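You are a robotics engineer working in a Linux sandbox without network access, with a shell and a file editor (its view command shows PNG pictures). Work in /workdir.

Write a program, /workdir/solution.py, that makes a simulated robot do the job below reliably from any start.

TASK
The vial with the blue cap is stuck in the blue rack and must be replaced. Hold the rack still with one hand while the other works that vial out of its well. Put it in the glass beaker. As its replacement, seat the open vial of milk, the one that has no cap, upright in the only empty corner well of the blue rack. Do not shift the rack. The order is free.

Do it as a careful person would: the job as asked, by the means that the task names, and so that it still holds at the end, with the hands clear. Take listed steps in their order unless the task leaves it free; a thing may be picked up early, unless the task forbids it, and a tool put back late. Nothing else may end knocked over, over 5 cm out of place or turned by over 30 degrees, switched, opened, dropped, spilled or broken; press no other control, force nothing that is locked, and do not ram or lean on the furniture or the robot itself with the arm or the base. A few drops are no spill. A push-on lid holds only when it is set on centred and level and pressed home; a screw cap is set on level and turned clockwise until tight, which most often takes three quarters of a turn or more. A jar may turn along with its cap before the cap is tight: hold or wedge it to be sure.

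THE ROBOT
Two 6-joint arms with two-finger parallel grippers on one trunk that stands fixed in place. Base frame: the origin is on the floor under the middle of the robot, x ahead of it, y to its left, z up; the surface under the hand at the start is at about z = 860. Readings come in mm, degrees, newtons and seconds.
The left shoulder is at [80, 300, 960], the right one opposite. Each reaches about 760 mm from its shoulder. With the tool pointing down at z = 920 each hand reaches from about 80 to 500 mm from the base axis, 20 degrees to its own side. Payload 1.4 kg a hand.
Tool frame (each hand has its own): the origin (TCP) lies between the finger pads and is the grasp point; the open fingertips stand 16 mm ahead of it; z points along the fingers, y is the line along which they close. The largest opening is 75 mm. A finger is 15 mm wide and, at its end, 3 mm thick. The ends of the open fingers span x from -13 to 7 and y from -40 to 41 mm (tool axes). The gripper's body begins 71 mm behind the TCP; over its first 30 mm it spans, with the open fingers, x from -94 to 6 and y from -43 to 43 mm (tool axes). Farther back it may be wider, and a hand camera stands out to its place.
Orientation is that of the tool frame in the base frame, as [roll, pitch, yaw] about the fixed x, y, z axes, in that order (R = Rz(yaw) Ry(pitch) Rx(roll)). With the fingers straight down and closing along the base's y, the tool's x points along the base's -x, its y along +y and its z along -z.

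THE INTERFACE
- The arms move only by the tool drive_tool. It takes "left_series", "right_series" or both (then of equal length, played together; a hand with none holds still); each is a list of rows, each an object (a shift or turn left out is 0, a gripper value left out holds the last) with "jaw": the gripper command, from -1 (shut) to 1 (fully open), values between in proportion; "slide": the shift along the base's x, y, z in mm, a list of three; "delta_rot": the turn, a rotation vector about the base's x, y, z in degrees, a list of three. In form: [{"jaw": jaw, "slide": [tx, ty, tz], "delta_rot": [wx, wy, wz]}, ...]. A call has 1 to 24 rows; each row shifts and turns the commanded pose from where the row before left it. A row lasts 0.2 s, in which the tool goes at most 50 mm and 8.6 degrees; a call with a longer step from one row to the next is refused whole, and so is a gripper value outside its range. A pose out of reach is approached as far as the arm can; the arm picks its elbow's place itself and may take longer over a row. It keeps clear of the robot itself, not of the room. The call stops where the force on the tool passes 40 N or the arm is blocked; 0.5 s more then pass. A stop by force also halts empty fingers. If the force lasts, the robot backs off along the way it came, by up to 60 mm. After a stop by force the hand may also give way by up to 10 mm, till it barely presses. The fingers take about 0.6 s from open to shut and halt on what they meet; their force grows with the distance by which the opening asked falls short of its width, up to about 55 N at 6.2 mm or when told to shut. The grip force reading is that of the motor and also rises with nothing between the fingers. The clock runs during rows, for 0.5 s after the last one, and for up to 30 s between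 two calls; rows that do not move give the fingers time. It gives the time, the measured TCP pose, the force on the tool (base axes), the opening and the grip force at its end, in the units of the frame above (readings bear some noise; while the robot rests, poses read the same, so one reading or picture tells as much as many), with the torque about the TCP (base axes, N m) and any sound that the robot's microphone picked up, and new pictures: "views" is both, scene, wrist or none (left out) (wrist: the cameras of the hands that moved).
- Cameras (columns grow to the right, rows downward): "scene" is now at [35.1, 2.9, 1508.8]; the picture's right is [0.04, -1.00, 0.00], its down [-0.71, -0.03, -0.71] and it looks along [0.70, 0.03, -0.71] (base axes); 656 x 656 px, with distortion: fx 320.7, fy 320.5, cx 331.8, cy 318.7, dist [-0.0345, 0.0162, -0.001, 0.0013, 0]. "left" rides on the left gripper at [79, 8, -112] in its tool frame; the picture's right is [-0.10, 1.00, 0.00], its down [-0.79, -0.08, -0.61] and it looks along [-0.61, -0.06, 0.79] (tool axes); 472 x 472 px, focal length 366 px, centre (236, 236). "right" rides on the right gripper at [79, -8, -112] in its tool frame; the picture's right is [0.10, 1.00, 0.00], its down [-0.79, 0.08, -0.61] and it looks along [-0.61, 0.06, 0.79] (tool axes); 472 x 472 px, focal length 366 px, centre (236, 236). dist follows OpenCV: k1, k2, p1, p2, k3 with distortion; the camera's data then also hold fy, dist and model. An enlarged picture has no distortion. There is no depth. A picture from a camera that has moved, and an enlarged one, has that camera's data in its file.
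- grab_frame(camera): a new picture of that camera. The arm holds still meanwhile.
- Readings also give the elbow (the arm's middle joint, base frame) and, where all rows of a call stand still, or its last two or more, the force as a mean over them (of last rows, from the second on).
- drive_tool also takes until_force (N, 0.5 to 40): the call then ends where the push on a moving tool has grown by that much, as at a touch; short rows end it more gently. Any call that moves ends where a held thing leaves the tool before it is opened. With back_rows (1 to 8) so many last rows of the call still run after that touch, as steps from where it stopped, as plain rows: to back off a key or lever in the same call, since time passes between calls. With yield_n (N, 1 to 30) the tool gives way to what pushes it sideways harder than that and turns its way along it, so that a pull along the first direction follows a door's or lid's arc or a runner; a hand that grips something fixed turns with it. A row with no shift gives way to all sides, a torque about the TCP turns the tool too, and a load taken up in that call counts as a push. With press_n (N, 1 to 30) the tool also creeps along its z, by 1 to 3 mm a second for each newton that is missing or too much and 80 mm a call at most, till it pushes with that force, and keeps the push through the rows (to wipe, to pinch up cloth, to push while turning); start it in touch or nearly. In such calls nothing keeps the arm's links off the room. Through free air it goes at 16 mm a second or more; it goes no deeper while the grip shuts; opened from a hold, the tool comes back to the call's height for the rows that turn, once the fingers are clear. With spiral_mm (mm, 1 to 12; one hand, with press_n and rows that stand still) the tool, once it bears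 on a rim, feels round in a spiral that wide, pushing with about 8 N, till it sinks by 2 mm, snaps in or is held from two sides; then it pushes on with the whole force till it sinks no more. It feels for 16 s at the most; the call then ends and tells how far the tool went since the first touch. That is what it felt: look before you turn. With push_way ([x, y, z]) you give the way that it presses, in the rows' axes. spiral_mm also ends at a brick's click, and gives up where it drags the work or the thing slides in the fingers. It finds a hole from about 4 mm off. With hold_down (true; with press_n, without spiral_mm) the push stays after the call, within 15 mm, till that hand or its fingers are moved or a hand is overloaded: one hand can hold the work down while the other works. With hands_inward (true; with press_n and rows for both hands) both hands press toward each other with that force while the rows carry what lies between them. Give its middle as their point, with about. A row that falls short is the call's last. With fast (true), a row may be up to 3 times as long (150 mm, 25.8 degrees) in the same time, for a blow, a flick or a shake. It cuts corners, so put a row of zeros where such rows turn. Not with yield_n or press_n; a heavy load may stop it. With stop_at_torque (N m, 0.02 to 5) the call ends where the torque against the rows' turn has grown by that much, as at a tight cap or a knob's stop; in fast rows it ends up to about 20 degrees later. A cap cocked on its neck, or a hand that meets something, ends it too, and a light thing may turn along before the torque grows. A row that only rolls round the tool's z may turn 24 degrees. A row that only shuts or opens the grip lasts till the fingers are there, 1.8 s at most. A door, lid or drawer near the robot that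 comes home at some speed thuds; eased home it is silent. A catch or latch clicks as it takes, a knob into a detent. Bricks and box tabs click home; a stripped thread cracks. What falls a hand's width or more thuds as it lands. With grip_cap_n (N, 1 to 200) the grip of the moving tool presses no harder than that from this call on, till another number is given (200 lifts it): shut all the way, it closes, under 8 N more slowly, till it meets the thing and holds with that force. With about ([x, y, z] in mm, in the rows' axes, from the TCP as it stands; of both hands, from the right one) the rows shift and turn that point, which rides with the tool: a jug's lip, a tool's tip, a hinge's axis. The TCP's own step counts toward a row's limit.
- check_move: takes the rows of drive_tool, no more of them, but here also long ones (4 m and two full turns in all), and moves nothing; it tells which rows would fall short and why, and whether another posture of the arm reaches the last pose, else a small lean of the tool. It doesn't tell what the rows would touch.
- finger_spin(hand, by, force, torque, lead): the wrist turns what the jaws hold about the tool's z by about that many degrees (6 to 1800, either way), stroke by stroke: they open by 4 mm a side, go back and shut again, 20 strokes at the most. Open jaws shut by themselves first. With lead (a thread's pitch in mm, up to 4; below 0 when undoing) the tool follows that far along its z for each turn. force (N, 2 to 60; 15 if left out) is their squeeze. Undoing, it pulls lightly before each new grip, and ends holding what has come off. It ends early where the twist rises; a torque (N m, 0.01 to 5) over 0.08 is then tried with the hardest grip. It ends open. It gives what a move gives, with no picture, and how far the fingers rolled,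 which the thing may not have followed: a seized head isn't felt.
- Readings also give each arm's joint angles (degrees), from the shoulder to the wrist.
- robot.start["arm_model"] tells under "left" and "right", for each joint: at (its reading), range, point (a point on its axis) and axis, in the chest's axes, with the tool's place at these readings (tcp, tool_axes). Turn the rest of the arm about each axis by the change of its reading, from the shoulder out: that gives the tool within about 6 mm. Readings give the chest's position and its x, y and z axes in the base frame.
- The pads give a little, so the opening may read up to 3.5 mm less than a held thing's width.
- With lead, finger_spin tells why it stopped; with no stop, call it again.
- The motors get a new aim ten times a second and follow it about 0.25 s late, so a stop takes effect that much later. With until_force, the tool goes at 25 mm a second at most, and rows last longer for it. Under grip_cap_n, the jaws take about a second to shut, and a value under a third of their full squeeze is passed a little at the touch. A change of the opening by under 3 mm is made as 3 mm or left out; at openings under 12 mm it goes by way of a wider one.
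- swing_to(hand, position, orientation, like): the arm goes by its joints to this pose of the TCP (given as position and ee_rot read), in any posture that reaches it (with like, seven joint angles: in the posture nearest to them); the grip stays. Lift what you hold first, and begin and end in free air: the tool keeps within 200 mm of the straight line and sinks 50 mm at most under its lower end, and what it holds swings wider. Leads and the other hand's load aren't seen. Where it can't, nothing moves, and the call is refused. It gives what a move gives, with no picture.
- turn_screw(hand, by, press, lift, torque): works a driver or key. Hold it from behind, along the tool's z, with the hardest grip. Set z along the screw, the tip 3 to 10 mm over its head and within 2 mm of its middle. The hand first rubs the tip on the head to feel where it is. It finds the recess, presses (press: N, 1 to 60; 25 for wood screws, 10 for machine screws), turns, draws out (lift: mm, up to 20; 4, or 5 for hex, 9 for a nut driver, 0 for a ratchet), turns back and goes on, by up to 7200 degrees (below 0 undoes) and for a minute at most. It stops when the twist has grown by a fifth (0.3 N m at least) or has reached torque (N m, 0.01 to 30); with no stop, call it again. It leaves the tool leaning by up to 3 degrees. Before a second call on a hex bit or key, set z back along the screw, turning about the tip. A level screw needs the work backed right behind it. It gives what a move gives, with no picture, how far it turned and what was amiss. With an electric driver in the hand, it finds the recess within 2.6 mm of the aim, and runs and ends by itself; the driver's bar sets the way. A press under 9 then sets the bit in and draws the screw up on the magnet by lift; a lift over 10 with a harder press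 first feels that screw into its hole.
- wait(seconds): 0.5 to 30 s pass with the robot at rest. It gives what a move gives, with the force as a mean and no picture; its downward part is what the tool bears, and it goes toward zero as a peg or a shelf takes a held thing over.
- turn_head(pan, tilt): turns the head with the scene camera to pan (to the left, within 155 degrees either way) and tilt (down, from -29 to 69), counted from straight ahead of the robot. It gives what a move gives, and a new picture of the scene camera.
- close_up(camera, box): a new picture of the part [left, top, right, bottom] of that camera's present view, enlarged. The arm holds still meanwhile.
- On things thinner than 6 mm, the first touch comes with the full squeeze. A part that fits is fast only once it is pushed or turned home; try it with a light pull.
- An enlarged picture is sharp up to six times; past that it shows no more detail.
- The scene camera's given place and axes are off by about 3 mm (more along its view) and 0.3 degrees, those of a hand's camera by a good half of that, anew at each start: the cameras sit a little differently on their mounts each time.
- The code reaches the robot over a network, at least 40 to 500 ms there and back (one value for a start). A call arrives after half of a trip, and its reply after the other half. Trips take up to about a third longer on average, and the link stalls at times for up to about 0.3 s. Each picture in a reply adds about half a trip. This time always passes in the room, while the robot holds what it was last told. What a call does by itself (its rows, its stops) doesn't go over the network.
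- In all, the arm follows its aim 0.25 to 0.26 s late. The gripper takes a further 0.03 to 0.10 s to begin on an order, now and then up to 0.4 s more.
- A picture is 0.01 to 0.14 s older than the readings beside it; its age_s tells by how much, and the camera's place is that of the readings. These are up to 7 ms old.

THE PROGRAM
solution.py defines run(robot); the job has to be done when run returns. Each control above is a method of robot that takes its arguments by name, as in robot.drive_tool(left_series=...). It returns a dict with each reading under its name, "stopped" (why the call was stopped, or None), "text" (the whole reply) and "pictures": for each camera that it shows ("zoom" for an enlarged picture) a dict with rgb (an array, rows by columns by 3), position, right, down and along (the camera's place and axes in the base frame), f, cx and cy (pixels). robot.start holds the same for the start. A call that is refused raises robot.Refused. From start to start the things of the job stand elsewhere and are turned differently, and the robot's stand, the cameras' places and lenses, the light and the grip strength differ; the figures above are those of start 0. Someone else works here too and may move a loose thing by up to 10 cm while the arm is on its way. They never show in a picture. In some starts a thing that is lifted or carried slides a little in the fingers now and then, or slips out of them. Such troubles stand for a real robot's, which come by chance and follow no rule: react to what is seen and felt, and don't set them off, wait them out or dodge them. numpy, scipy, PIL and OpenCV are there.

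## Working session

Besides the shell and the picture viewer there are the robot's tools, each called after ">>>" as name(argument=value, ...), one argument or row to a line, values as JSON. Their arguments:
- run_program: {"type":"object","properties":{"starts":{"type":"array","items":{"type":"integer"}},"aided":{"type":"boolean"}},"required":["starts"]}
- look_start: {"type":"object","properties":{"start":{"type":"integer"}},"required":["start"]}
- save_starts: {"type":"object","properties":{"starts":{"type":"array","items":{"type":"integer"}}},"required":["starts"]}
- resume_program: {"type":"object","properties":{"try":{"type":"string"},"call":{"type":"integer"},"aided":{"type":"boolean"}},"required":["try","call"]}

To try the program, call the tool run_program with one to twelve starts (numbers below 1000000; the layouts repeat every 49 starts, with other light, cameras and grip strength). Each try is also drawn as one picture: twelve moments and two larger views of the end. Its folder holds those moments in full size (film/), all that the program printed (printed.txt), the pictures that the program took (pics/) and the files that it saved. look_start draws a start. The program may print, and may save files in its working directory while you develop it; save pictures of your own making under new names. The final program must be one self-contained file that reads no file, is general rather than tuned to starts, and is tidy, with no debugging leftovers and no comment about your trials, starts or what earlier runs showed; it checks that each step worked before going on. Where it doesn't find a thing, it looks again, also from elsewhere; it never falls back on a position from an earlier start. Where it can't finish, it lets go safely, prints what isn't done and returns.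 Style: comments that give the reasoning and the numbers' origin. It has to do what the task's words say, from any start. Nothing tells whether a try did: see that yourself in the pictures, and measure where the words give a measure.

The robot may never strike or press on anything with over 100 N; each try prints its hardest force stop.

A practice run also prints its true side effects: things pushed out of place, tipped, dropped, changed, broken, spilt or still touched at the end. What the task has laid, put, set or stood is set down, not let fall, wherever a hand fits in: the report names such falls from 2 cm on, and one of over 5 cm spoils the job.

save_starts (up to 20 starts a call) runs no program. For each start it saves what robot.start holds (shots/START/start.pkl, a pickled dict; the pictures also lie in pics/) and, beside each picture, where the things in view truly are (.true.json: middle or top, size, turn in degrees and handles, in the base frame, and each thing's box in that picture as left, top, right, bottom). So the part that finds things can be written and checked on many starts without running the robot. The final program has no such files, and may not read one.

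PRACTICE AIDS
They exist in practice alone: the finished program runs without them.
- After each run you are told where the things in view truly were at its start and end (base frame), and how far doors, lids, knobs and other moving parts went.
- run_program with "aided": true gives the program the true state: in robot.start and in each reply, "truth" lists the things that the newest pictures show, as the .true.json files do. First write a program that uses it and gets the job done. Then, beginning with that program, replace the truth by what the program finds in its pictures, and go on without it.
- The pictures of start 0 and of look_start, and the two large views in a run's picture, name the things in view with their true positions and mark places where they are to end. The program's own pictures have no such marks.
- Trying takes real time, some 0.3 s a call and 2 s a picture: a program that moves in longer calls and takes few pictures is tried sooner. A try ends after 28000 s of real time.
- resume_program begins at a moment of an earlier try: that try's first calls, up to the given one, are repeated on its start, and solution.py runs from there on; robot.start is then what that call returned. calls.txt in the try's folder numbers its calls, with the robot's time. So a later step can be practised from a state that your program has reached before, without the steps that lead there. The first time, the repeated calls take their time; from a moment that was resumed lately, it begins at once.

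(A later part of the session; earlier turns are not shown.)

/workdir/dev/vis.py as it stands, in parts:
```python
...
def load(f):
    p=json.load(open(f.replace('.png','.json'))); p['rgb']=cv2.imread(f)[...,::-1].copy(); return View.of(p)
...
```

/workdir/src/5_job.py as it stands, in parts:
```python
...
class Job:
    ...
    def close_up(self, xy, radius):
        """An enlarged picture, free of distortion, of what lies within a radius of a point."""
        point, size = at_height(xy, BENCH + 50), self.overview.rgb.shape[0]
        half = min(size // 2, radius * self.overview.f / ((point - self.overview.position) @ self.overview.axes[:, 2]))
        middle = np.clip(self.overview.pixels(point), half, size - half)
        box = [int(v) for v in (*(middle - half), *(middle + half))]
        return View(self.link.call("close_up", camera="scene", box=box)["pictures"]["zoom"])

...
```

```bash
cd /workdir; cat src/3_plan.py
```

```text
# ---------------------------------------------------------------------------------------------
# Planning: which hand, at what angle, by way of which place on the bench.
# ---------------------------------------------------------------------------------------------
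CARRY_HEIGHT = CAP_TOP + 16         # of a carried vial's bottom: over the caps and the beaker
REACH_SLACK = 4.0                   # kept in hand, since a stretched arm sags and reads wrong
OPEN_GAP = 64.0                     # 11 mm a side round a cap, and narrow beside the other hand
SWERVES = np.array([-45, -30, -20, -10, 0, 10, 20, 30, 45.0])   # heading, off the arm's own plane
TILTS = np.r_[12:40:4, 40:56:2, 56:85:3.0]

# A place where a vial can stand: its bottom's height there, the height of the rim round it, and
# how much sideways play there is for leaning the vial inside that rim.
Place = namedtuple("Place", "name xy floor mouth play")
# How a vial sits in the hand: fingers tilted against its axis, the axis that far ahead of the TCP,
# its bottom that far below it.
Grip = namedtuple("Grip", "tilt ahead below")
# One hand's trip with a vial; `fall` is how far above the floor the fingers must let go.
Trip = namedtuple("Trip", "hand grip source source_heading goal goal_heading fall cost")


def on_bench(name, xy):
    return Place(name, np.array(xy[:2]), BENCH, BENCH, 0.0)


class World:
    """What is known of the bench, and how far a hand would stay from it all."""

    def __init__(self):
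        self.rack_xy, self.rack_yaw, self.contents = None, None, None
        self.edge, self.spots = None, None      # the bench's front edge; bare places on it
        self.standing = {}                      # where the beaker and vials on the bench stand

    def from_rack(self, uv):
        return self.rack_xy + np.asarray(uv) @ turn(2, self.rack_yaw)[:2, :2].T

    def to_rack(self, xy):
        return (np.asarray(xy)[..., :2] - self.rack_xy) @ turn(2, self.rack_yaw)[:2, :2]

    def off_rack(self, xy):
        d = np.abs(self.to_rack(xy)) - RACK_HALF
        return length(np.maximum(d, 0)) + np.minimum(d.max(-1), 0)

    def well(self, index):
        return Place(index, self.from_rack(WELLS[index]), WELL_FLOOR, RACK_TOP, 2.2)

    def beaker(self):
        return Place("beaker", self.standing["beaker"], BEAKER_FLOOR, BEAKER_RIM, 12.0)

    def clearance(self, centres, radii, skip=()):
        """Least gap between balls and the things, less 2 mm for the fingers and 4 for the rest."""
        posts = [(k, self.from_rack(WELLS[k]), CAP_R, CAP_TOP) for k in np.nonzero(self.contents)[0]]
        posts += [("peg", xy, 3.0, PEG_TOP) for xy in self.from_rack(PEGS)]
        posts += [(name, xy, BEAKER_R, BEAKER_RIM) if name == "beaker" else (name, xy, CAP_R, BENCH + CAPPED_H)
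                  for name, xy in self.standing.items()]
        reserve = np.broadcast_to(radii + np.clip(radii / 2, 2, 4), centres.shape[:-1])
        gaps = centres[..., 2] - CAP_TOP - reserve
        low = gaps < 30
        xy, z = centres[low][:, :2], centres[low][:, 2]

        def outside(sideways, above):
            return np.hypot(np.maximum(sideways, 0), np.maximum(above, 0)) + np.minimum(np.maximum(sideways, above), 0)

        nearest = np.minimum(z - BENCH, outside(self.off_rack(xy), z - RACK_TOP))
        for name, centre, radius, top in posts:
            sideways = np.hypot(xy[:, 0] - centre[0], xy[:, 1] - centre[1]) - radius
            if name == "beaker":                # a thin wall: fingertips may dip inside
                nearest = np.minimum(nearest, outside(np.abs(sideways), z - top) + 2)
            elif name not in skip:
                nearest = np.minimum(nearest, outside(sideways, z - top))
        gaps[low] = nearest - reserve[low]
        return np.minimum(gaps.min(-1), 30)

    def strain(self, hand, p, R, gap, skip=()):
        """A cost for tool poses: infinite if out of reach or touching, high if nearly so."""
        joints, slack = joints_for(hand, p, R)
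        cost = np.full(slack.shape, np.inf)
        ok = slack >= REACH_SLACK - 0.01
        clear = self.clearance(*arm_balls(hand, joints[ok], gap), skip)
        cost[ok] = np.where(clear < 0, np.inf, 25 * np.exp(-np.abs(clear) / 5) + 25 * np.exp(-slack[ok] / 12))
        return cost


def holding_pose(grip, bottom, heading, lean=0.0):
    """The tool pose that has the vial's bottom at a point, its top leaning back toward the hand."""
    offset = apply(turn(2, heading) @ turn(1, -np.asarray(lean)), vec(grip.ahead, 0, -np.asarray(grip.below)))
    return bottom - offset, tool_axes(heading, grip.tilt + lean)


def lean_needed(hand, grip, place, heading, z):
    """The least lean that brings a vial over a place within reach, and the most that fits there."""
    depth = place.mouth - np.asarray(z, float)
    at_mouth = 12.0 if place.play else 0.0
    allowed = np.where(depth > 0, np.minimum(np.degrees(np.arctan(place.play / np.clip(depth, 1, VIAL_H))), at_mouth),
                       np.minimum(at_mouth - 0.5 * depth, 28))
    bottom = at_height(place.xy, z)
    lean = np.zeros(np.broadcast(grip.tilt, heading, z).shape)
    for _ in range(4):      # each degree of lean wins about 3.5 mm of reach
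        slack = joints_for(hand, *holding_pose(grip, bottom, heading, lean))[1]
        lean = np.clip(lean + (REACH_SLACK + 8 - slack) / 3.5, 0, allowed)
    return lean


def backed_off(p, R, distance):
    """A pose drawn back from a vial, along the fingers but at least as much up as back."""
    way = -R[..., 2] * [1, 1, 0]
    way = way * np.minimum(1, 0.6 / np.maximum(length(way), 1e-6))[..., None]
    return p + np.asarray(distance)[..., None] * at_height(way, np.sqrt(1 - length(way) ** 2)), R


def visit_costs(world, hand, grips, place, falls, gap):
    """For each grip: the best cost, heading and fall for taking or leaving a vial at a place."""
    grip = Grip(*(np.asarray(g)[:, None, None] for g in grips))
    headings = bearing(hand, place.xy) + SWERVES
    heading, skip = headings[:, None], (place.name,)
    falls = np.array(falls, float)
    z = np.concatenate([place.floor + falls, [place.mouth - 12, place.mouth + 6] if place.play else [], [CARRY_HEIGHT]])
    lean = lean_needed(hand, grip, place, heading, z)
    p, R = holding_pose(grip, at_height(place.xy, z), heading, lean)
    n = len(falls)
    low = world.strain(hand, p[:, :, :n], R[:, :, :n], gap, skip)
    way_out = world.strain(hand, *backed_off(p[:, :, :n], R[:, :, :n], 25.0), gap, skip)
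    high = world.strain(hand, p[:, :, n:], R[:, :, n:], 2 * CAP_R, skip) + lean[:, :, n:] * np.where(z[n:] < place.mouth + 7, 1.0, 0.1)
    # A fall under 20 mm counts as setting down; beyond that it is only a last resort.
    cost = low + way_out / 4 + lean[:, :, :n] + high.max(-1, keepdims=True) + 0.4 * falls + 6 * (falls > 15) + 25 * (falls > 19) + 0.12 * np.abs(SWERVES)[:, None]
    cost = cost.reshape(len(cost), -1)
    best = cost.argmin(1)
    return cost.min(1), headings[best // n], falls[best % n]


def grip_choices(vial):
    """Grips worth trying, each with a cost for being less sure than a deep, centred one."""
    overlaps, height = ((12, 16), CAPPED_H) if vial == "blue" else ((15, 19, 23, 27), VIAL_H)
    tilt, extra, overlap = (g.ravel() for g in np.meshgrid(TILTS, (0, 4.0), overlaps))
    grips = Grip(tilt, 8 * np.sin(np.radians(tilt)) + extra, height - overlap + tip_depth(tilt))
    # Past 48 degrees the hand's camera no longer sees the vial's bottom and what is under it.
    return grips, extra + 0.6 * (max(overlaps) - overlap) + 2.5 * np.maximum(16 - overlap, 0) + 0.1 * np.abs(tilt - 30) + 0.7 * np.maximum(tilt - 48, 0)


def plan_routes(world, vial, source, goal):
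    """All ways to bring a vial to its goal, cheapest first: one trip, or two by way of the bench."""
    grips, grip_cost = grip_choices(vial)
    width = 2 * (CAP_R if vial == "blue" else VIAL_R)
    takes, leaves = {}, {}
    for hand in SIDE:
        takes[hand] = visit_costs(world, hand, grips, source, [0], OPEN_GAP)
        leaves[hand] = visit_costs(world, hand, grips, goal, [4, 9, 14, 18, 26, 34, 42], width + 6)

    def best_trip(hand, picks, first, take, second, leave):
        cost = grip_cost[picks] + take[0] + leave[0]
        k = cost.argmin()
        return Trip(hand, Grip(*(g[picks[k]] for g in grips)), first, take[1][k], second, leave[1][k], leave[2][k], cost[k])

    def shortlist(costs):
        """The best grip of each tilt, so that few need to be tried at the many bare places."""
        total = grip_cost + costs[0]
        picks = [min(np.nonzero(grips.tilt == t)[0], key=total.__getitem__) for t in TILTS]
        picks = np.array([k for k in picks if total[k] < total.min() + 25], int)
        return picks, Grip(*(g[picks] for g in grips)), [c[picks] for c in costs]

    routes = [[best_trip(h, np.arange(len(grip_cost)), source, takes[h], goal, leaves[h])] for h in SIDE]
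    for giver in SIDE:
        (first, first_grips, take), (second, second_grips, leave) = shortlist(takes[giver]), shortlist(leaves[OTHER[giver]])
        if not len(first) or not len(second):
            continue
        for xy in free_spots(world, vial):
            spot = on_bench(vial, xy)
            there = best_trip(giver, first, source, take, spot, visit_costs(world, giver, first_grips, spot, [0], width + 12))
            if np.isfinite(there.cost):
                onward = visit_costs(world, OTHER[giver], second_grips, spot, [0], OPEN_GAP)
                routes.append([there, best_trip(OTHER[giver], second, spot, onward, goal, leave)])
    return sorted((r for r in routes if np.isfinite(route_cost(r))), key=route_cost)


def route_cost(route):
    return sum(trip.cost + 15 for trip in route)


def free_spots(world, vial):
    """Bare places with room round them, those best in reach of both hands first."""
    spots = world.spots[world.off_rack(world.spots) > 45]
    for name, xy in world.standing.items():
        if name != vial:
            spots = spots[length(spots - xy) > (85 if name == "beaker" else 70)]
    stretch = np.maximum(*(length(spots - shoulder(hand)[:2]) for hand in SIDE))
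    chosen = []
    for xy in spots[np.argsort(stretch)]:
        if all(length(xy - c) > 28 for c in chosen):
            chosen.append(xy)
    return chosen[:20]


def pressing_pose(xy, heading, tilt, above=0.0):
    """The tool pose that has the shut fingers' lowest corner over a point of the rack's top."""
    R = tool_axes(heading, tilt)
    return at_height(xy, RACK_TOP + above) - apply(R, [7, 0, 16.0]), R


def plan_hold(world, trip):
    """Where the other hand presses on the rack during a trip's pull: (cost, point, heading, tilt)."""
    hand = OTHER[trip.hand]
    # The flats between four wells, 24 mm across; none that overhangs the bench, lest the rack tip.
    flats = world.from_rack([[i * PITCH, j * PITCH] for i in range(-3, 4) for j in (-1, 0, 1)])
    flats = flats[flats[:, 0] > world.edge + 25]
    k, swerve, tilt = (g.ravel() for g in np.meshgrid(np.arange(len(flats)), SWERVES, TILTS))
    xy = flats[k]
    heading = bearing(hand, xy) + swerve
    p, R = pressing_pose(xy, heading, tilt, 7.0)
    cost = world.strain(hand, p, R, 0.0) + world.strain(hand, p + 45 * UP, R, 0.0) / 2
    cost += 0.15 * tilt + 0.6 * np.maximum(tilt - 48, 0) + 0.2 * np.abs(swerve) + 0.06 * length(xy - trip.source.xy)
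    picks = np.argsort(cost)[:min(400, np.isfinite(cost).sum())]
    if not len(picks):
        return np.inf, None, None, None

    z = np.array([WELL_FLOOR, WELL_FLOOR + 30, RACK_TOP, CARRY_HEIGHT])
    lean = lean_needed(trip.hand, trip.grip, trip.source, trip.source_heading, z)
    pull = holding_pose(trip.grip, at_height(trip.source.xy, z), trip.source_heading, lean)
    theirs, their_radii = arm_balls(trip.hand, joints_for(trip.hand, *pull)[0], OPEN_GAP)
    ours, our_radii = arm_balls(hand, joints_for(hand, p[picks], R[picks])[0], 0.0)
    apart = np.min([(length(ours[:, :, None] - balls) - our_radii[:, None] - their_radii).min((1, 2)) for balls in theirs], 0)
    cost = cost[picks] + np.where(apart < 15, np.inf, 90 * np.exp(-np.abs(apart) / 14))
    best = picks[cost.argmin()]
    return cost.min(), xy[best], heading[best], tilt[best]


def lookout(world, hand, camera, p, R):
    """A pose near a given one, well clear of everything, from which the hand's camera sees many wells."""
    back, up, tilt, swerve = grid((30, 70, 120, 180), (30, 60, 100), (25, 35, 45, 52), (-25, 0, 25)).reshape(-1, 4).T
    heading = np.degrees(np.arctan2(R[1, 2], R[0, 2]))
    q, Q = p + turn(2, heading)[:, 0] * -back[:, None] + up[:, None] * UP, tool_axes(heading + swerve, tilt)
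    joints, slack = joints_for(hand, q, Q)
    sight = at_height(world.from_rack(WELLS[world.contents == EMPTY]), RACK_TOP) - (q + Q @ camera[0])[:, None]
    x, y, z = np.moveaxis(sight @ Q @ camera[1], -1, 0)
    shown = (np.abs(x) < 0.55 * z) & (y > -0.55 * z) & (y < 0.1 * z)      # the fingers fill the picture's lower part
    worth = (shown * np.clip(-sight[..., 2] / length(sight) - 0.25, 0, 0.4) / 0.4).sum(1)
    score = 25 * np.minimum(worth, 6) - length(joints - joints_for(hand, p, R)[0])
    score -= 1000 * ((slack < 12) | (world.clearance(*arm_balls(hand, joints, FULL_GAP)) < 24))
    return [(q[k], Q[k]) for k in np.argsort(-score)[[0, 4, 12]]]
```

```bash
cd /workdir; cat src/4_arm.py
```

```text
# ---------------------------------------------------------------------------------------------
# Moving. Poses passed to an Arm are true ones; it turns them into what its motors should read.
# ---------------------------------------------------------------------------------------------
class Trouble(Exception):
    """A step did not work out."""


class Link:
    """The robot, and its newest readings."""

    def __init__(self, robot):
        self.robot, self.readings = robot, robot.start

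    def call(self, control, **arguments):
        reply = getattr(self.robot, control)(**arguments)
        if "left_position" in reply:
            self.readings = reply
        return reply


class ReadingError:
    """How an arm's true tool pose differs from the one read, learnt from looks at the rack.

    A Gaussian process: each joint is off by some degrees throughout, by a little more that changes
    with the posture, and by its play; the rack's own place, from the head camera, is off as well.
    """
    JOINT_PARTS = ((2.0, np.inf), (0.35, 30.0), (0.08, 1.5))    # degrees off; degrees of joint travel it lasts for
    RACK_PART = np.diag([5.0, 5.0, 3.0, 0.2, 0.2, 0.4]) ** 2

    def __init__(self, hand):
        self.hand, self.looks = hand, []

    def covariance(self, first, second):
        (joints_a, slopes_a), (joints_b, slopes_b) = first, second
        apart = length(joints_a - joints_b)
        return sum(size**2 * np.exp(-0.5 * (apart / span) ** 2) for size, span in self.JOINT_PARTS) * slopes_a @ slopes_b.T + self.RACK_PART

    def add(self, joints, information, evidence):
        # Neighbouring rim points err together, so that about a dozen count as one.
        values, vectors = np.linalg.eigh(information)
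        scale = np.sqrt(np.maximum(values, 1e-9))
        self.looks.append(((joints, jacobian(self.hand, joints)), (vectors * scale).T / 3.5, vectors.T @ evidence / scale / 3.5))
        self.gram = np.linalg.inv(np.eye(6 * len(self.looks)) + np.block(
            [[A @ self.covariance(a, b) @ B.T for b, B, _ in self.looks] for a, A, _ in self.looks]))

    def at(self, joints):
        """The shift and turn from the read pose to the true one, and their covariance."""
        here = (joints, jacobian(self.hand, joints))
        spread = self.covariance(here, here)
        if not self.looks:
            return np.zeros(6), spread
        cross = np.hstack([self.covariance(here, b) @ B.T for b, B, _ in self.looks])
        return cross @ self.gram @ np.concatenate([y for _, _, y in self.looks]), spread - cross @ self.gram @ cross.T


class Arm:
    def __init__(self, link, hand, world):
        self.link, self.hand, self.world = link, hand, world
        self.error = ReadingError(hand)
        self.aim = self.read()      # the commanded pose, from which the robot counts each row
        self.gap = FULL_GAP         # the commanded opening
        self.load = None            # bottom and axis of the vial in the hand, in tool axes
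        camera, (p, R) = View(link.readings["pictures"][hand]), self.aim
        self.camera = (camera.position - p) @ R, R.T @ camera.axes      # in tool axes

    def reading(self, name):
        return self.link.readings[f"{self.hand}_{name}"]

    def read(self):
        return np.array(self.reading("position"), float), Rotation.from_euler("xyz", self.reading("ee_rot"), degrees=True).as_matrix()

    def joints(self, pose=None):
        return joints_for(self.hand, *(pose or self.read()))[0]

    def pose(self):
        p, R = self.read()
        error = self.error.at(self.joints())[0]
        return p + error[:3], from_rotvec(error[3:]) @ R

    def as_read(self, p, R):
        """What the motors read when the tool truly has this pose."""
        pose = p, R
        for _ in range(3):
            error = self.error.at(self.joints(pose))[0]
            pose = p - error[:3], from_rotvec(-error[3:]) @ R
        return pose

    def within_reach(self, p, R):
        """A command that is out of reach would fall short by an unknown amount, so shorten it here."""
        joints = self.joints((p, R))
        joints[2] = max(joints[2], 6.0)
        return pose_at(self.hand, np.clip(joints, JOINT_LOW - 6, JOINT_HIGH + 6))

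    def drive(self, poses, gap=None, rest=0, **options):
        """Command a row to each pose, then some that stand still. Gives why it was stopped, or None."""
        rows, aims = [], [self.aim]
        for pose in poses:
            p, R = self.within_reach(*pose)
            slide, spin = p - aims[-1][0], to_rotvec(R @ aims[-1][1].T)
            parts = int(max(length(slide) / 48, length(spin) / 8.4)) + 1
            for _ in range(parts):
                rows.append({"slide": (slide / parts).tolist(), "delta_rot": (spin / parts).tolist()})
                aims.append((aims[-1][0] + slide / parts, from_rotvec(spin / parts) @ aims[-1][1]))
        rows += [{} for _ in range(max(rest, 1 - len(rows)))]
        if gap is not None:
            self.gap, rows[0]["jaw"] = gap, float(2 * gap / FULL_GAP - 1)
        for first in range(0, len(rows), 24):
            reply = self.link.call("drive_tool", **{f"{self.hand}_series": rows[first:first + 24]}, **options)
            if reply["stopped"]:
                self.aim = self.read()
                return reply["stopped"]
        self.aim = aims[-1]
        return None

    def shift(self, slide, spin=(0, 0, 0), pace=1.0, **options):
        """Move the command by a step, at a pace in mm a row."""
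        rows = min(22, max(3, int(np.ceil(max(length(slide), 2.5 * length(spin)) / pace))))
        p, R = self.aim
        return self.drive([(p + s * np.asarray(slide), from_rotvec(s * np.asarray(spin)) @ R) for s in np.arange(1, rows + 1) / rows], **options)

    def miss(self, p, R):
        now_p, now_R = self.pose()
        return p - now_p, to_rotvec(R @ now_R.T)

    def settle(self, p, R, within=1.5, tries=5):
        """Creep onto a pose. The joints stick and then overshoot, so ask for part of each miss."""
        for _ in range(tries):
            slide, spin = self.miss(p, R)
            if length(slide) < within and length(spin) < within:
                break
            self.shift(0.65 * slide, 0.65 * spin, pace=max(1.0, length(slide) / 8))
        return length(self.miss(p, R)[0])

    def push(self, point, force, rows=10, **options):
        """Wind the joints up by what each gives under a force at a point, so that the hand stays put.

        Commanding the point itself into a surface would mostly bend the soft wrist and slide the tip.
        """
        joints, slopes = self.joints(self.aim), jacobian(self.hand, self.joints())
        at_point = slopes[:3] + np.cross(np.radians(slopes[3:].T), point - self.pose()[0]).T
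        wind = np.degrees(np.degrees(force @ at_point) / 1000 / JOINT_STIFFNESS)
        # A hand that trails its command by some 120 mm counts as blocked, and the push is dropped.
        wind *= min(1, 92 / length(pose_at(self.hand, joints + wind)[0] - self.read()[0]))
        return self.drive([pose_at(self.hand, joints + s * wind) for s in np.arange(1, rows + 1) / rows], **options)

    def balls(self, joints):
        centres, radii = arm_balls(self.hand, joints, max(self.gap, self.reading("finger_gap")))
        if self.load:
            p, R = pose_at(self.hand, joints)
            bottom, axis = self.load
            vial = p[..., None, :] + (bottom + np.array([[14.0], [45.0]]) * axis) @ np.swapaxes(R, -1, -2)
            centres, radii = np.concatenate([centres, vial], -2), np.append(radii, [VIAL_R + 1] * 2)
        return centres, radii

    def travel(self, p, R, gap=None, skip=(), **options):
        """Swing through free air to a pose, in an arch as high as it takes to pass over things."""
        start, end = self.joints(self.pose()), self.joints((p, R))
        far = max(length(p - self.pose()[0]) / (24 if self.load else 36), np.abs(end - start).max() / 6)
        share = (1 - np.cos(np.pi * np.linspace(0, 1, int(1.5 * far) + 4)))[:, None] / 2
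        paths = [start + share * (end - start) + arch * np.sqrt(np.sin(np.pi * share).clip(0)) * [0, -1, 0, 0.6, 0, 0]
                 for arch in (0, 2, 4, 7, 11)]
        clear = [self.world.clearance(*self.balls(path), skip) for path in paths]
        wanted = np.minimum(14, clear[0][0] + share[:, 0] * (clear[0][-1] - clear[0][0]) + 40 * share[:, 0] * (1 - share[:, 0]))
        path = paths[np.argmax([min(0, (c - wanted).min() + 1) for c in clear])]
        poses = [self.as_read(*pose_at(self.hand, joints)) for joints in path]
        # Begin from the present command rather than the reading, or the first row would jerk.
        slide, spin = self.aim[0] - poses[0][0], to_rotvec(self.aim[1] @ poses[0][1].T)
        poses = [(q + s * slide, from_rotvec(s * spin) @ Q) for (q, Q), s in zip(poses, 1 - share[:, 0])]
        return self.drive(poses[1:], gap=gap, **options)

    def view(self):
        """A picture of this hand's camera at rest, its pose as read."""
        return View(self.link.call("drive_tool", views="wrist", **{f"{self.hand}_series": [{}, {}]})["pictures"][self.hand])

    def corrected(self, view):
        return view.moved(self.error.at(self.joints())[0], self.read()[0])

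    def learn(self, view):
        """Learn the reading's error from the wells in a picture. Gives how many rim points matched."""
        pivot, joints = self.read()[0], self.joints()
        expected, spread = self.error.at(joints)
        expecting, prior = view.moved(expected, pivot), np.linalg.inv(9 * spread)
        guesses = [np.zeros(6)]
        if np.trace(spread[:3, :3]) > 5**2:
            guesses += rack_guesses(expecting, self.world, pivot + expected[:3])
        fits = [fit_rack(expecting, self.world, pivot + expected[:3], guess, prior) for guess in guesses]
        step, information, evidence, matched = max(fits, key=lambda fit: fit[3])
        if matched < 30 or step @ prior @ step > 9:
            return 0
        self.error.add(joints, information, evidence + information @ expected)
        return matched
```

```bash
cd /workdir; cat src/5_job.py; cat dev/dbg.py; cat dev/tr.sh; cat dev/shots.py; cat dev/lib.py
```

```text
# ---------------------------------------------------------------------------------------------
# The job.
# ---------------------------------------------------------------------------------------------
HOLD_FORCE = 9.0        # N on the rack: well over the joints' friction, and what the soft arm can keep up
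GRIP_FORCE = {"blue": 200, "milk": 30}      # N: the hardest grip on the stuck cap, less on the open glass
WIDTH = {"blue": 2 * CAP_R, "milk": 2 * VIAL_R}


class Job:
    def __init__(self, robot):
        self.link, self.world = Link(robot), World()
        self.arms = {hand: Arm(self.link, hand, self.world) for hand in SIDE}
        self.overview = None

    # Looking with the head.

    def turn_head(self, pan):
        self.overview = View(self.link.call("turn_head", pan=pan, tilt=48)["pictures"]["scene"])

    def close_up(self, xy, radius):
        """An enlarged picture, free of distortion, of what lies within a radius of a point."""
        point, size = at_height(xy, BENCH + 50), self.overview.rgb.shape[0]
        half = min(size // 2, radius * self.overview.f / ((point - self.overview.position) @ self.overview.axes[:, 2]))
        middle = np.clip(self.overview.pixels(point), half, size - half)
        box = [int(v) for v in (*(middle - half), *(middle + half))]
        return View(self.link.call("close_up", camera="scene", box=box)["pictures"]["zoom"])

    def locate_rack(self, near):
        """Measure the rack's pose in a close-up and give that picture, or None if it is not there."""
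        world, view = self.world, self.close_up(near, 260)
        found = find_rack(view)
        if found is None:
            return None
        world.rack_xy, yaw = found
        # The grid looks the same after half a turn; keep the wells' numbers as they were.
        world.rack_yaw = yaw if world.rack_yaw is None else world.rack_yaw + (yaw - world.rack_yaw + 90) % 180 - 90
        if world.contents is None:
            world.contents = read_wells(view, world)[0]
        prior = np.diag(1 / np.array([8, 8, 0.3, 0.03, 0.03, 2]) ** 2)
        step, _, _, matched = fit_rack(view, world, at_height(world.rack_xy, RACK_TOP), np.zeros(6), prior, (5, 3, 2, 2))
        if matched > 100:
            world.rack_xy, world.rack_yaw = world.rack_xy - step[:2], world.rack_yaw - step[5]
        return view

    def survey(self):
        for pan in (0, 25, -25):
            self.turn_head(pan)
            view = self.close_up((turn(2, pan) @ [560, 70, 0])[:2], 540)
            rack, bench = find_rack(view), survey_bench(view)
            if rack and bench and self.locate_rack(rack[0]):
                self.world.edge, self.world.spots = bench
                return
        raise Trouble("the blue rack was not found")

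    def locate(self, name):
        """Find the beaker or the milk on the bench: where it was last seen, else anywhere in reach."""
        tiles = [([590, y], 250) for y in (-180, 130, 440, -480)]
        if name in self.world.standing:
            tiles.insert(0, (self.world.standing[name], 150))
        for near, span in tiles:
            view = self.close_up(near, span + 50)
            xy, score = find_beaker(view, near, span) if name == "beaker" else find_milk(view, self.world, near, span)
            if score > (0.4 if name == "beaker" else 0.75):
                self.world.standing[name] = xy[:2]
                return xy[:2]
        raise Trouble(f"the {name} was not found")

    # Moving the hands.

    @staticmethod
    def parking_pose(hand):
        """High and to the side, out of the head camera's view of the bench."""
        return np.array([300, 480 * SIDE[hand], 1080.0]), tool_axes(37 * SIDE[hand], 30)

    def rise(self, arm):
        """From the start pose: straight up past the things' tops, then to the side."""
        p, R = arm.aim
        arm.shift([0, 0, max(0, CAP_TOP + 25 - p[2])], pace=30)
        q, Q = self.parking_pose(arm.hand)
        arm.shift(q - arm.aim[0], to_rotvec(Q @ R.T), pace=30)

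    def park(self, arm):
        arm.travel(*self.parking_pose(arm.hand))

    def calibrate(self, arm, p, R):
        """Look at the rack from near a pose, so that the hand knows where it truly is there."""
        for pose in lookout(self.world, arm.hand, arm.camera, p, R):
            arm.travel(*pose, gap=None if arm.load else FULL_GAP)
            if arm.learn(arm.view()):
                return
        raise Trouble(f"the {arm.hand} hand's camera could not make out the rack")

    def hold_rack(self, arm, xy, heading, tilt):
        """Set the shut fingertips on the rack's top and press down."""
        self.calibrate(arm, *pressing_pose(xy, heading, tilt))
        arm.travel(*pressing_pose(xy, heading, tilt, 34))
        arm.learn(arm.view())
        arm.drive([], gap=0.0)
        arm.settle(*pressing_pose(xy, heading, tilt, 16), within=4)
        arm.settle(*pressing_pose(xy, heading, tilt, 6), within=2)
        arm.shift([0, 0, -8])
        touching = arm.aim
        arm.push(at_height(xy, RACK_TOP), -HOLD_FORCE * UP)
        return touching

    def let_go_of_rack(self, arm, touching):
        arm.shift(touching[0] - arm.aim[0], to_rotvec(touching[1] @ arm.aim[1].T), pace=12)
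        arm.shift(50 * UP, pace=8)

    def over(self, arm, trip, place, heading, z):
        """The tool pose that has the vial's bottom at a height over a place, as it now sits in the hand."""
        lean = lean_needed(arm.hand, trip.grip, place, heading, z)
        R = tool_axes(heading, trip.grip.tilt + lean)
        if not arm.load:
            return holding_pose(trip.grip, at_height(place.xy, z), heading, lean)
        bottom, axis = arm.load
        wanted = tool_axes(0, trip.grip.tilt).T @ UP
        R = R @ from_rotvec(np.degrees(np.cross(axis, wanted)))
        return at_height(place.xy, z) - R @ bottom, R

    def grasp(self, arm, vial, bottom):
        """Shut the fingers on an upright vial and note how it sits in them."""
        arm.drive([], gap=0.0, rest=3, grip_cap_n=GRIP_FORCE[vial])
        if abs(arm.reading("finger_gap") - WIDTH[vial] + 1.5) > 3.5:
            raise Trouble(f"the fingers missed the {vial} vial")
        p, R = arm.pose()
        arm.load = (bottom - p) @ R * [1, 0, 1], UP @ R * [1, 0, 1]

    def raise_to(self, arm, trip, z, pace):
        """Follow the way up out of the trip's source, from wherever the vial is now."""
        p, R = arm.pose()
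        now = (p + R @ arm.load[0])[2]
        steps = np.linspace(now, z, max(3, int(abs(z - now) / pace) + 1) + 1)
        poses = [self.over(arm, trip, trip.source, trip.source_heading, h) for h in steps]
        (p0, R0), (q, Q) = poses[0], arm.aim
        return arm.drive([(q + p - p0, R @ R0.T @ Q) for p, R in poses[1:]])

    def height(self, arm):
        p, R = arm.pose()
        return (p + R @ arm.load[0])[2]

    def pull_out(self, trip, hold):
        """Work the blue vial out of its well while the other hand holds the rack down."""
        arm, holder = self.arms[trip.hand], self.arms[OTHER[trip.hand]]
        p, R = self.over(arm, trip, trip.source, trip.source_heading, WELL_FLOOR)
        self.calibrate(arm, p, R)
        arm.travel(*backed_off(p, R, 45.0), gap=OPEN_GAP)
        arm.learn(arm.view())
        touching = self.hold_rack(holder, *hold)
        arm.settle(*backed_off(p, R, 12.0), within=4)
        arm.learn(arm.view())
        arm.settle(p + UP, R, within=2)
        self.grasp(arm, "blue", at_height(trip.source.xy, WELL_FLOOR))
        for _ in range(12):
            self.raise_to(arm, trip, min(self.height(arm) + 18, RACK_TOP + 22), 2.5)
            if self.height(arm) > RACK_TOP + 12:
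                break
        self.world.contents[trip.source.name] = EMPTY
        self.let_go_of_rack(holder, touching)
        self.raise_to(arm, trip, CARRY_HEIGHT + 4, 6)
        self.park(holder)

    def pick_up(self, trip, vial):
        """Take a vial that stands on the bench."""
        arm, bottom = self.arms[trip.hand], at_height(trip.source.xy, BENCH)
        for back, span in ((65.0, 30), (22.0, 9)):
            p, R = holding_pose(trip.grip, bottom, trip.source_heading)
            if back > 50:
                arm.travel(*backed_off(p, R, back), gap=OPEN_GAP)
            else:
                arm.settle(*backed_off(p, R, back), within=5)
            bottom, match = sight_vial(arm.corrected(arm.view()), vial, bottom, span)
            if match < 0.4:
                raise Trouble(f"the {vial} vial is not where it was")
        arm.settle(*holding_pose(trip.grip, bottom, trip.source_heading), within=2)
        self.grasp(arm, vial, bottom)
        del self.world.standing[vial]
        arm.view()
        self.raise_to(arm, trip, BENCH + 25, 3)
        self.raise_to(arm, trip, CARRY_HEIGHT + 4, 10)

    def let_go(self, arm, vial, room):
        """Open the fingers by a little room a side and draw them back off the vial."""
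        arm.drive([], gap=WIDTH[vial] + 2 * room, rest=2)
        arm.load = None
        p, R = arm.pose()
        arm.shift(backed_off(p, R, 30.0)[0] - p, pace=4)
        arm.shift(backed_off(p, R, 45.0)[0] - p, pace=10)

    def stand(self, trip, vial):
        """Stand the vial on the bench for the other hand."""
        arm = self.arms[trip.hand]
        arm.travel(*self.over(arm, trip, trip.goal, trip.goal_heading, CARRY_HEIGHT + 4))
        arm.view()
        for z, within in ((BENCH + 60, 10), (BENCH + 16, 4)):
            arm.settle(*self.over(arm, trip, trip.goal, trip.goal_heading, z), within=within)
        heights = [self.height(arm)]
        while heights[-1] > BENCH - 8 and (len(heights) < 4 or heights[-4] - heights[-1] > 3):
            arm.shift(-3 * UP)
            heights.append(self.height(arm))
        arm.view()
        arm.shift(5 * UP)
        self.let_go(arm, vial, 9)
        self.world.standing[vial] = trip.goal.xy

    def put_in_beaker(self, trip):
        arm, place = self.arms[trip.hand], trip.goal
        p, R = self.over(arm, trip, place, trip.goal_heading, CARRY_HEIGHT + 4)
        arm.travel(p - 70 * turn(2, trip.goal_heading)[:, 0], R)
        rim, match = find_beaker(arm.corrected(arm.view()), place.xy, 30, np.arange(-8, 9, 2.0))
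        if match < 0.25:
            raise Trouble("the beaker is not where it was")
        place = place._replace(xy=rim[:2])
        arm.travel(*self.over(arm, trip, place, trip.goal_heading, CARRY_HEIGHT))
        for z in (BEAKER_RIM + 5, BEAKER_RIM - 30):
            arm.settle(*self.over(arm, trip, place, trip.goal_heading, z), within=5)
        rim, match = find_beaker(arm.corrected(arm.view()), place.xy, 8, rim[2] - BEAKER_RIM + np.arange(-4, 5, 2.0))
        place = place._replace(xy=rim[:2])
        floor = BEAKER_FLOOR + rim[2] - BEAKER_RIM
        for z, within in ((floor + trip.fall + 14, 4), (floor + trip.fall, 2)):
            arm.settle(*self.over(arm, trip, place, trip.goal_heading, z), within=within)
        arm.view()
        self.let_go(arm, "blue", 2)

    def seat(self, trip):
        arm, place = self.arms[trip.hand], trip.goal
        p, R = self.over(arm, trip, place, trip.goal_heading, CARRY_HEIGHT)
        arm.travel(p - 70 * turn(2, trip.goal_heading)[:, 0], R)
        arm.learn(arm.view())
        arm.travel(p, R)
        for z, within in ((RACK_TOP + 18, 4), (RACK_TOP + 8, 1.5), (RACK_TOP + 3, 1)):
            arm.settle(*self.over(arm, trip, place, trip.goal_heading, z), within=within)
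            arm.learn(arm.view())
        for z in (RACK_TOP - 4, RACK_TOP - 12):
            arm.settle(*self.over(arm, trip, place, trip.goal_heading, z), within=2, tries=3)
            arm.learn(arm.view())
        for z, within in ((WELL_FLOOR + trip.fall + 12, 4), (WELL_FLOOR + trip.fall, 2)):
            arm.settle(*self.over(arm, trip, place, trip.goal_heading, z), within=within)
        arm.view()
        self.let_go(arm, "milk", 3)
        self.world.contents[place.name] = MILK

    def work(self):
        world = self.world
        for arm in self.arms.values():
            self.rise(arm)
        self.survey()
        self.locate("beaker")
        self.locate("milk")
        blue = world.well(int(np.argmax(world.contents == BLUE)))
        corner = world.well([k for k in CORNERS if world.contents[k] == EMPTY][0])
        routes = plan_routes(world, "blue", blue, world.beaker())
        options = [(r, plan_hold(world, r[0])) for r in [next((r for r in routes if r[0].hand == h), None) for h in SIDE] if r]
        route, hold = min(options, key=lambda o: route_cost(o[0]) + o[1][0])
        self.pull_out(route[0], hold[1:])
        if len(route) > 1:
            self.stand(route[0], "blue")
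            self.park(self.arms[route[0].hand])
            self.pick_up(route[1], "blue")
        self.put_in_beaker(route[-1])
        self.park(self.arms[route[-1].hand])
        self.locate_rack(world.rack_xy)
        self.locate("beaker")
        route = plan_routes(world, "milk", on_bench("milk", self.locate("milk")), world.well(corner.name))[0]
        self.pick_up(route[0], "milk")
        if len(route) > 1:
            self.stand(route[0], "milk")
            self.park(self.arms[route[0].hand])
            self.pick_up(route[1], "milk")
        self.seat(route[-1])
        self.park(self.arms[route[-1].hand])
        self.locate_rack(world.rack_xy)
        self.locate("beaker")


def run(robot):
    Job(robot).work()
"""debug helpers: load the program's parts and log each call"""
import glob,pickle,sys
for f in sorted(glob.glob('/workdir/src/*.py')): exec(compile(open(f).read(),f,'exec'))
np.set_printoptions(precision=1,suppress=True,linewidth=220)
LOG=[];ARMS={};TRUTH={}
_call=Link.call
def call(self,control,**kw):
    r=_call(self,control,**kw); LOG.append((control,kw,r)); note_truth(r); return r
JOB=[];SHOTS=[]
def to_mine(c):
    w=JOB[0].world; k=TRUTH['rack']; d=(w.rack_yaw-k['yaw']+90)%180-90
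    return at_height(w.rack_xy+turn(2,d*0)[:2,:2]@(np.array(c[:2])-k['centre'][:2]),c[2])
def note_truth(r):
    T=r.get('truth',[]) or []
    for x in T:
        if x['name']=='sample rack': TRUTH['rack']=x
    TRUTH['now']=T
def truths():
    if 'rack' not in TRUTH or JOB[0].world.rack_xy is None: return ''
    o=[]
    for x in TRUTH['now']:
        if x['name']=='spare vial': o.append('vial%s t%d'%(to_mine(x['centre'])-[0,0,38],x['tilt']))
        if x['name']=='lab beaker': o.append('beaker%s'%to_mine(x['centre'])[:2])
    return 'TRUE '+' '.join(o)
Link.call=call
_drive=Arm.drive
def drive(self,poses,gap=None,rest=0,**o):
    s=_drive(self,poses,gap,rest,**o); p,R=self.read(); r=self.link.readings; h=self.hand
    print('%3d %5.1f'%(len(LOG),r['time']),h[0].upper(),'%-9s'%caller(),self.pose()[0],('b%s'%(self.pose()[0]+self.pose()[1]@self.load[0]) if self.load else ''),'lag',p-self.aim[0],to_rotvec(R@self.aim[1].T),'F',np.round(r[h+'_ft_force']).astype(int),'gap',r[h+'_finger_gap'],round(r[h+'_grasp_force']),s or '')
    return s
Arm.drive=drive
_learn=Arm.learn
def learn(self,view):
    b=self.error.at(self.joints()); n=_learn(self,view); a=self.error.at(self.joints())
    print('%3d   learn'%len(LOG),self.hand,n,'err',a[0],'change',a[0]-b[0],'sd',np.sqrt(np.diag(b[1])),'->',np.sqrt(np.diag(a[1]))[:3]); return n
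Arm.learn=learn

def caller():
    f=sys._getframe(2)
    while '5_job' not in f.f_code.co_filename and f.f_back: f=f.f_back
    return f.f_code.co_name[:9]
_view=Arm.view
def view(self):
    v=_view(self); c=self.corrected(v); w=self.world
    SHOTS.append(dict(n=len(LOG),who=caller(),hand=self.hand,picture=self.link.readings['pictures'][self.hand],position=c.position,axes=c.axes,pose=self.pose(),load=self.load,
        truth=[dict(x,mine=to_mine(x['centre'])) for x in TRUTH['now'] if 'centre' in x] if 'rack' in TRUTH else [],rack=(w.rack_xy,w.rack_yaw,w.contents.copy()),standing=dict(w.standing)))
    print('%3d   view'%len(LOG),caller(),truths()); return v
Arm.view=view
def traced(name,fmt):
    f=globals()[name]
    def g(*a,**k):
        r=f(*a,**k); print('     ',name,fmt(a,r)); return r
    globals()[name]=g
traced('sight_vial',lambda a,r:'%s %s %.2f'%(a[1],r[0],r[1]))
traced('find_beaker',lambda a,r:'%s %.2f'%r)
traced('find_milk',lambda a,r:'%s %.2f'%r)
def fmt_route(r): return ' > '.join('%s t%d a%d b%d s%+d/%+d f%d c%d %s'%(t.hand[0].upper(),t.grip.tilt,t.grip.ahead,t.grip.below,round(t.source_heading-bearing(t.hand,t.source.xy)),round(t.goal_heading-bearing(t.hand,t.goal.xy)),t.fall,t.cost,t.goal.xy) for t in r)
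traced('plan_routes',lambda a,r:fmt_route(r[0]) if r else 'NONE')
traced('plan_hold',lambda a,r:str([None if x is None else np.round(x) for x in r]))
_init=Job.__init__
def init(self,robot): _init(self,robot); JOB[:]=[self]; note_truth(robot.start)
Job.__init__=init
_run=run
def run(robot):
    import io,contextlib,traceback
    buf=io.StringIO()
    with contextlib.redirect_stdout(buf):
        try: _run(robot)
        except Exception: traceback.print_exc(file=buf)
    open('trace.txt','w').write(buf.getvalue()); pickle.dump(SHOTS,open('shots.pkl','wb'))
    print('\n'.join(l[:150] for l in buf.getvalue().splitlines() if not (l[:3].strip().isdigit() or l[:4]=='    ')))
#!/bin/bash
# tr.sh run from to : compact trace lines by call number
awk -v a=$2 -v b=$3 '{n=$1+0; if($1 ~ /^[0-9]+$/) cur=n; if(cur>=a && cur<=b) print}' /workdir/runs/$1/trace.txt | sed -E 's/ +/ /g; s/\[ /[/g; s/ \]/]/g; s/ sd .*//' | cut -c1-${4:-150}
from lib import *
def show(run,ns,out='/workdir/dev/a.png',cols=4,size=400,crop=None):
    ims=[]
    for r,n in zip(run,ns):
        s=[s for s in pickle.load(open(f'/workdir/runs/{r}/shots.pkl','rb')) if s['n']==n][0]
        im=s['picture']['rgb'][::-1,::-1,::-1]
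        if crop: im=im[crop[1]:crop[3],crop[0]:crop[2]]
        im=cv2.resize(np.ascontiguousarray(im),(size,size),interpolation=cv2.INTER_CUBIC); cv2.putText(im,f'{r} {n} {s["who"]}',(4,16),0,0.5,(0,255,255),1); ims.append(im)
    while len(ims)%cols: ims.append(ims[0]*0)
    cv2.imwrite(out,np.vstack([np.hstack(ims[k:k+cols]) for k in range(0,len(ims),cols)]))
if __name__=='__main__':
    R=[];N=[]
    for a in sys.argv[1:]:
        if '_' in a: r=a
        else: R.append(r);N.append(int(a))
    show(R,N)
import sys,json,time,glob,pickle
for f in sorted(glob.glob('/workdir/src/*.py')): exec(compile(open(f).read(),f,'exec'))
sys.path.insert(0,'/workdir/dev'); import lay
np.set_printoptions(precision=2,suppress=True,linewidth=200)
def pic(f):
    p=json.load(open(f.replace('.png','.json'))); p['rgb']=cv2.imread(f)[...,::-1].copy(); return p
def undist(p):
    K=np.array([[p['f'],0,p['cx']-.5],[0,p['fy'],p['cy']-.5],[0,0,1]]); K2=K.copy(); K2[0,0]=K2[1,1]=p['f']*1.5; K2[1,2]+=10
    m=cv2.initUndistortRectifyMap(K,np.array(p['dist'],float),None,K2,(656,656),cv2.CV_32FC1)
    q=dict(p); q['rgb']=cv2.remap(p['rgb'],m[0],m[1],cv2.INTER_CUBIC); q['f']=K2[0,0]; q['cy']+=10; return q
```

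```bash
cd /workdir/dev; ls ../runs; python shots.py 016_start18 145 149 155 160 169 173 016_start11 65 69 74 78 82 98 2>&1 | tail -3; python - <<'E'
import pickle
for r in ('016_start18','016_start11'):
    print(r,[(s['n'],s['who']) for s in pickle.load(open(f'/workdir/runs/{r}/shots.pkl','rb'))])
E
```

```text
002_start1
005_start0
006_start0
007_start11
008_start11
009_start11
010_start11
011_start11
012_start0
012_start1
012_start11
012_start17
012_start24
012_start25
012_start28
012_start3
012_start30
012_start4
012_start6
012_start9
013_start12
013_start4
014_start4
015_start11
015_start18
016_start11
016_start18
    s=[s for s in pickle.load(open(f'/workdir/runs/{r}/shots.pkl','rb')) if s['n']==n][0]
      ~~~~~~~~~~~~~~~~~~~~~~~~~~~~~~~~~~~~~~~~~~~~~~~~~~~~~~~~~~~~~~~~~~~~~~~~~~~~~~~~^^^
IndexError: list index out of range
016_start18 [(11, 'calibrate'), (13, 'pull_out'), (15, 'calibrate'), (17, 'hold_rack'), (30, 'pull_out'), (45, 'stand'), (60, 'stand'), (68, 'pick_up'), (72, 'pick_up'), (77, 'pick_up'), (81, 'put_in_be'), (87, 'put_in_be'), (96, 'put_in_be'), (105, 'pick_up'), (109, 'pick_up'), (115, 'pick_up'), (119, 'stand'), (137, 'stand'), (145, 'pick_up'), (149, 'pick_up'), (155, 'pick_up'), (160, 'seat'), (164, 'seat'), (169, 'seat'), (173, 'seat'), (176, 'seat'), (180, 'seat'), (189, 'seat')]
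016_start11 [(11, 'calibrate'), (13, 'pull_out'), (15, 'calibrate'), (17, 'hold_rack'), (28, 'pull_out'), (42, 'put_in_be'), (49, 'put_in_be'), (56, 'put_in_be'), (65, 'pick_up'), (69, 'pick_up'), (74, 'pick_up'), (78, 'seat'), (83, 'seat'), (85, 'seat'), (91, 'seat'), (95, 'seat'), (98, 'seat'), (106, 'seat')]
```

```bash
cd /workdir/dev; python shots.py 016_start18 145 149 155 160 169 173 016_start11 65 69 74 78 85 95 2>&1 | tail -3
```

```text
(no output)
```

View /workdir/dev/a.png

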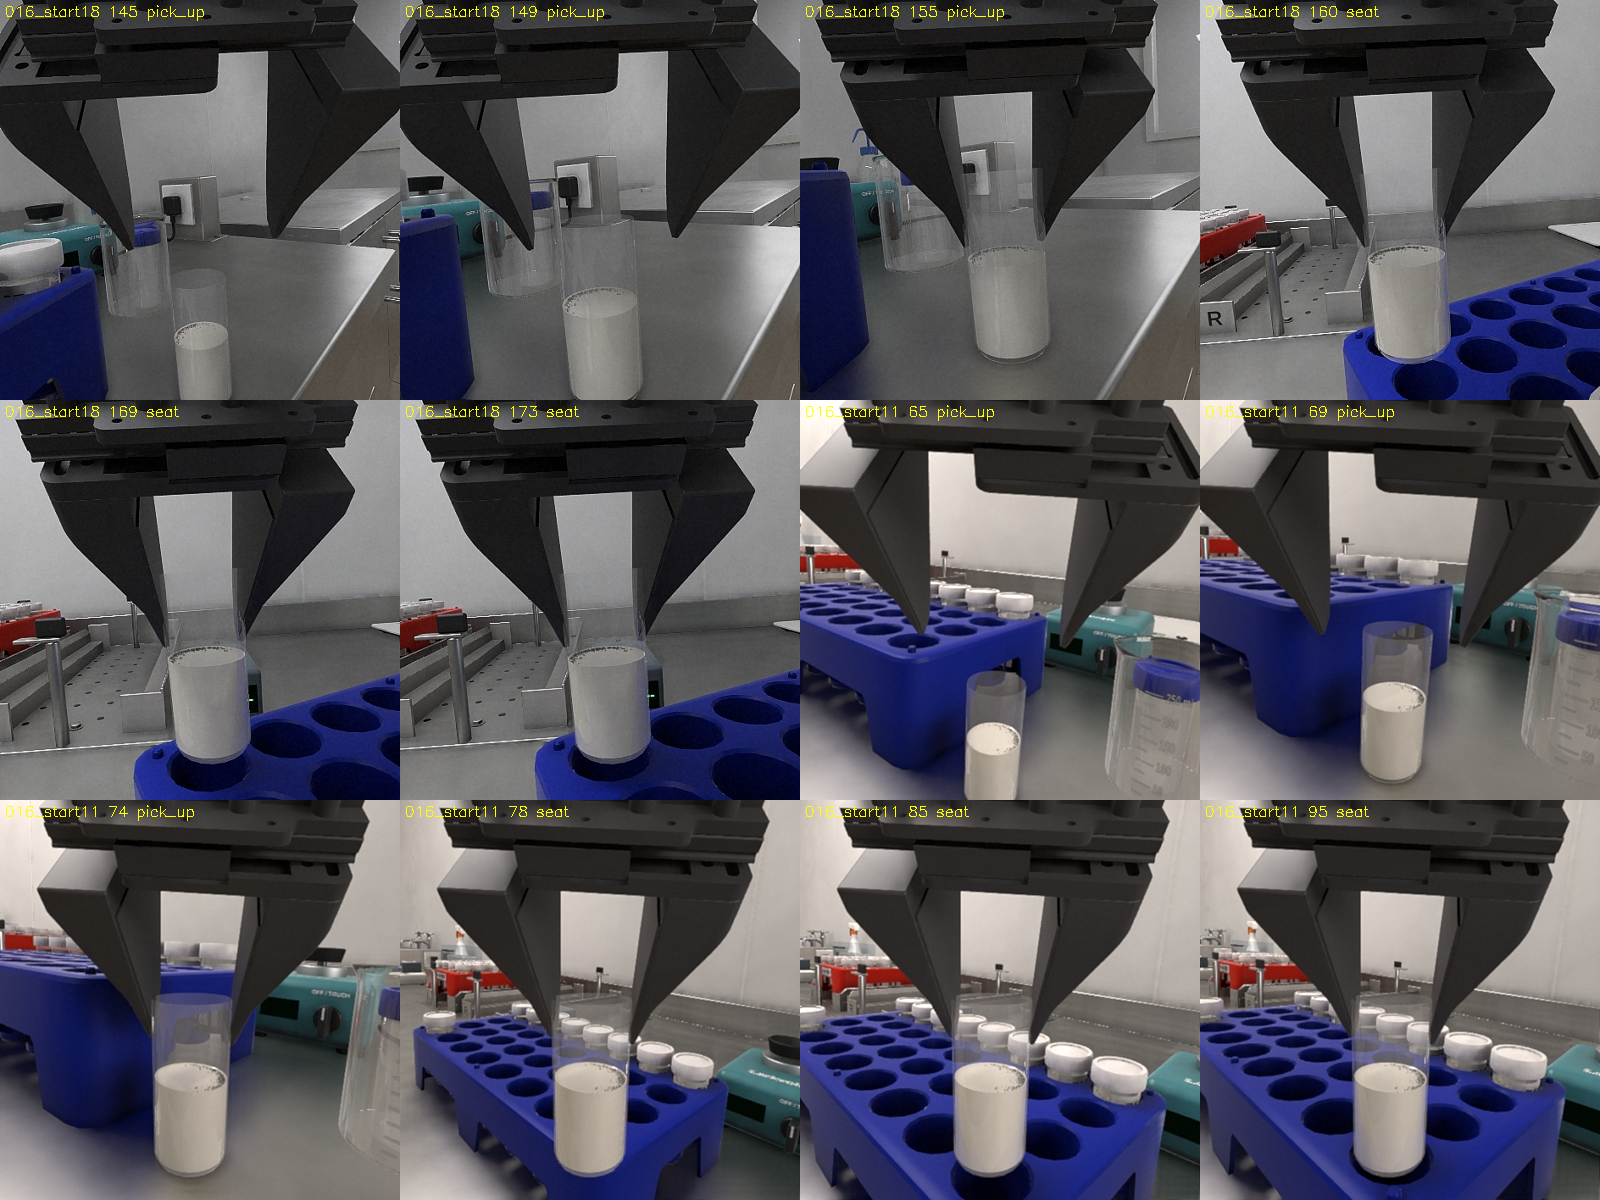

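```bash
cd /workdir; cp solution.py dev/sol_dbg.py; cat > solution.py <<'E'
import pickle
def run(robot):
    out=[]
    for hand in ('left','right'):
        if robot.start[hand+'_finger_gap']<45:
            for box in ([130,10,330,210],[170,10,270,110]):
                r=robot.close_up(camera=hand,box=box); p=r['pictures']['zoom']; print({k:v for k,v in p.items() if k!='rgb'},p['rgb'].shape, [k for k in r if k not in('text','pictures')][:40])
                out.append(p)
    pickle.dump(out,open('z.pkl','wb'))
E
sed -n 80,100p runs/016_start11/calls.txt | cut -c1-140
```

```text
80 170.8 s drive_tool
81 172.9 s drive_tool
82 174.5 s drive_tool
83 175.8 s drive_tool
84 178.1 s drive_tool
85 179.4 s drive_tool
86 181.3 s drive_tool
87 182.8 s drive_tool
88 184.2 s drive_tool
89 185.9 s drive_tool
90 187.6 s drive_tool
91 188.9 s drive_tool
92 190.6 s drive_tool
93 192.1 s drive_tool
94 193.5 s drive_tool
95 194.8 s drive_tool
96 197.1 s drive_tool
97 198.8 s drive_tool
98 200.1 s drive_tool
99 202.4 s drive_tool
100 204.5 s drive_tool
```

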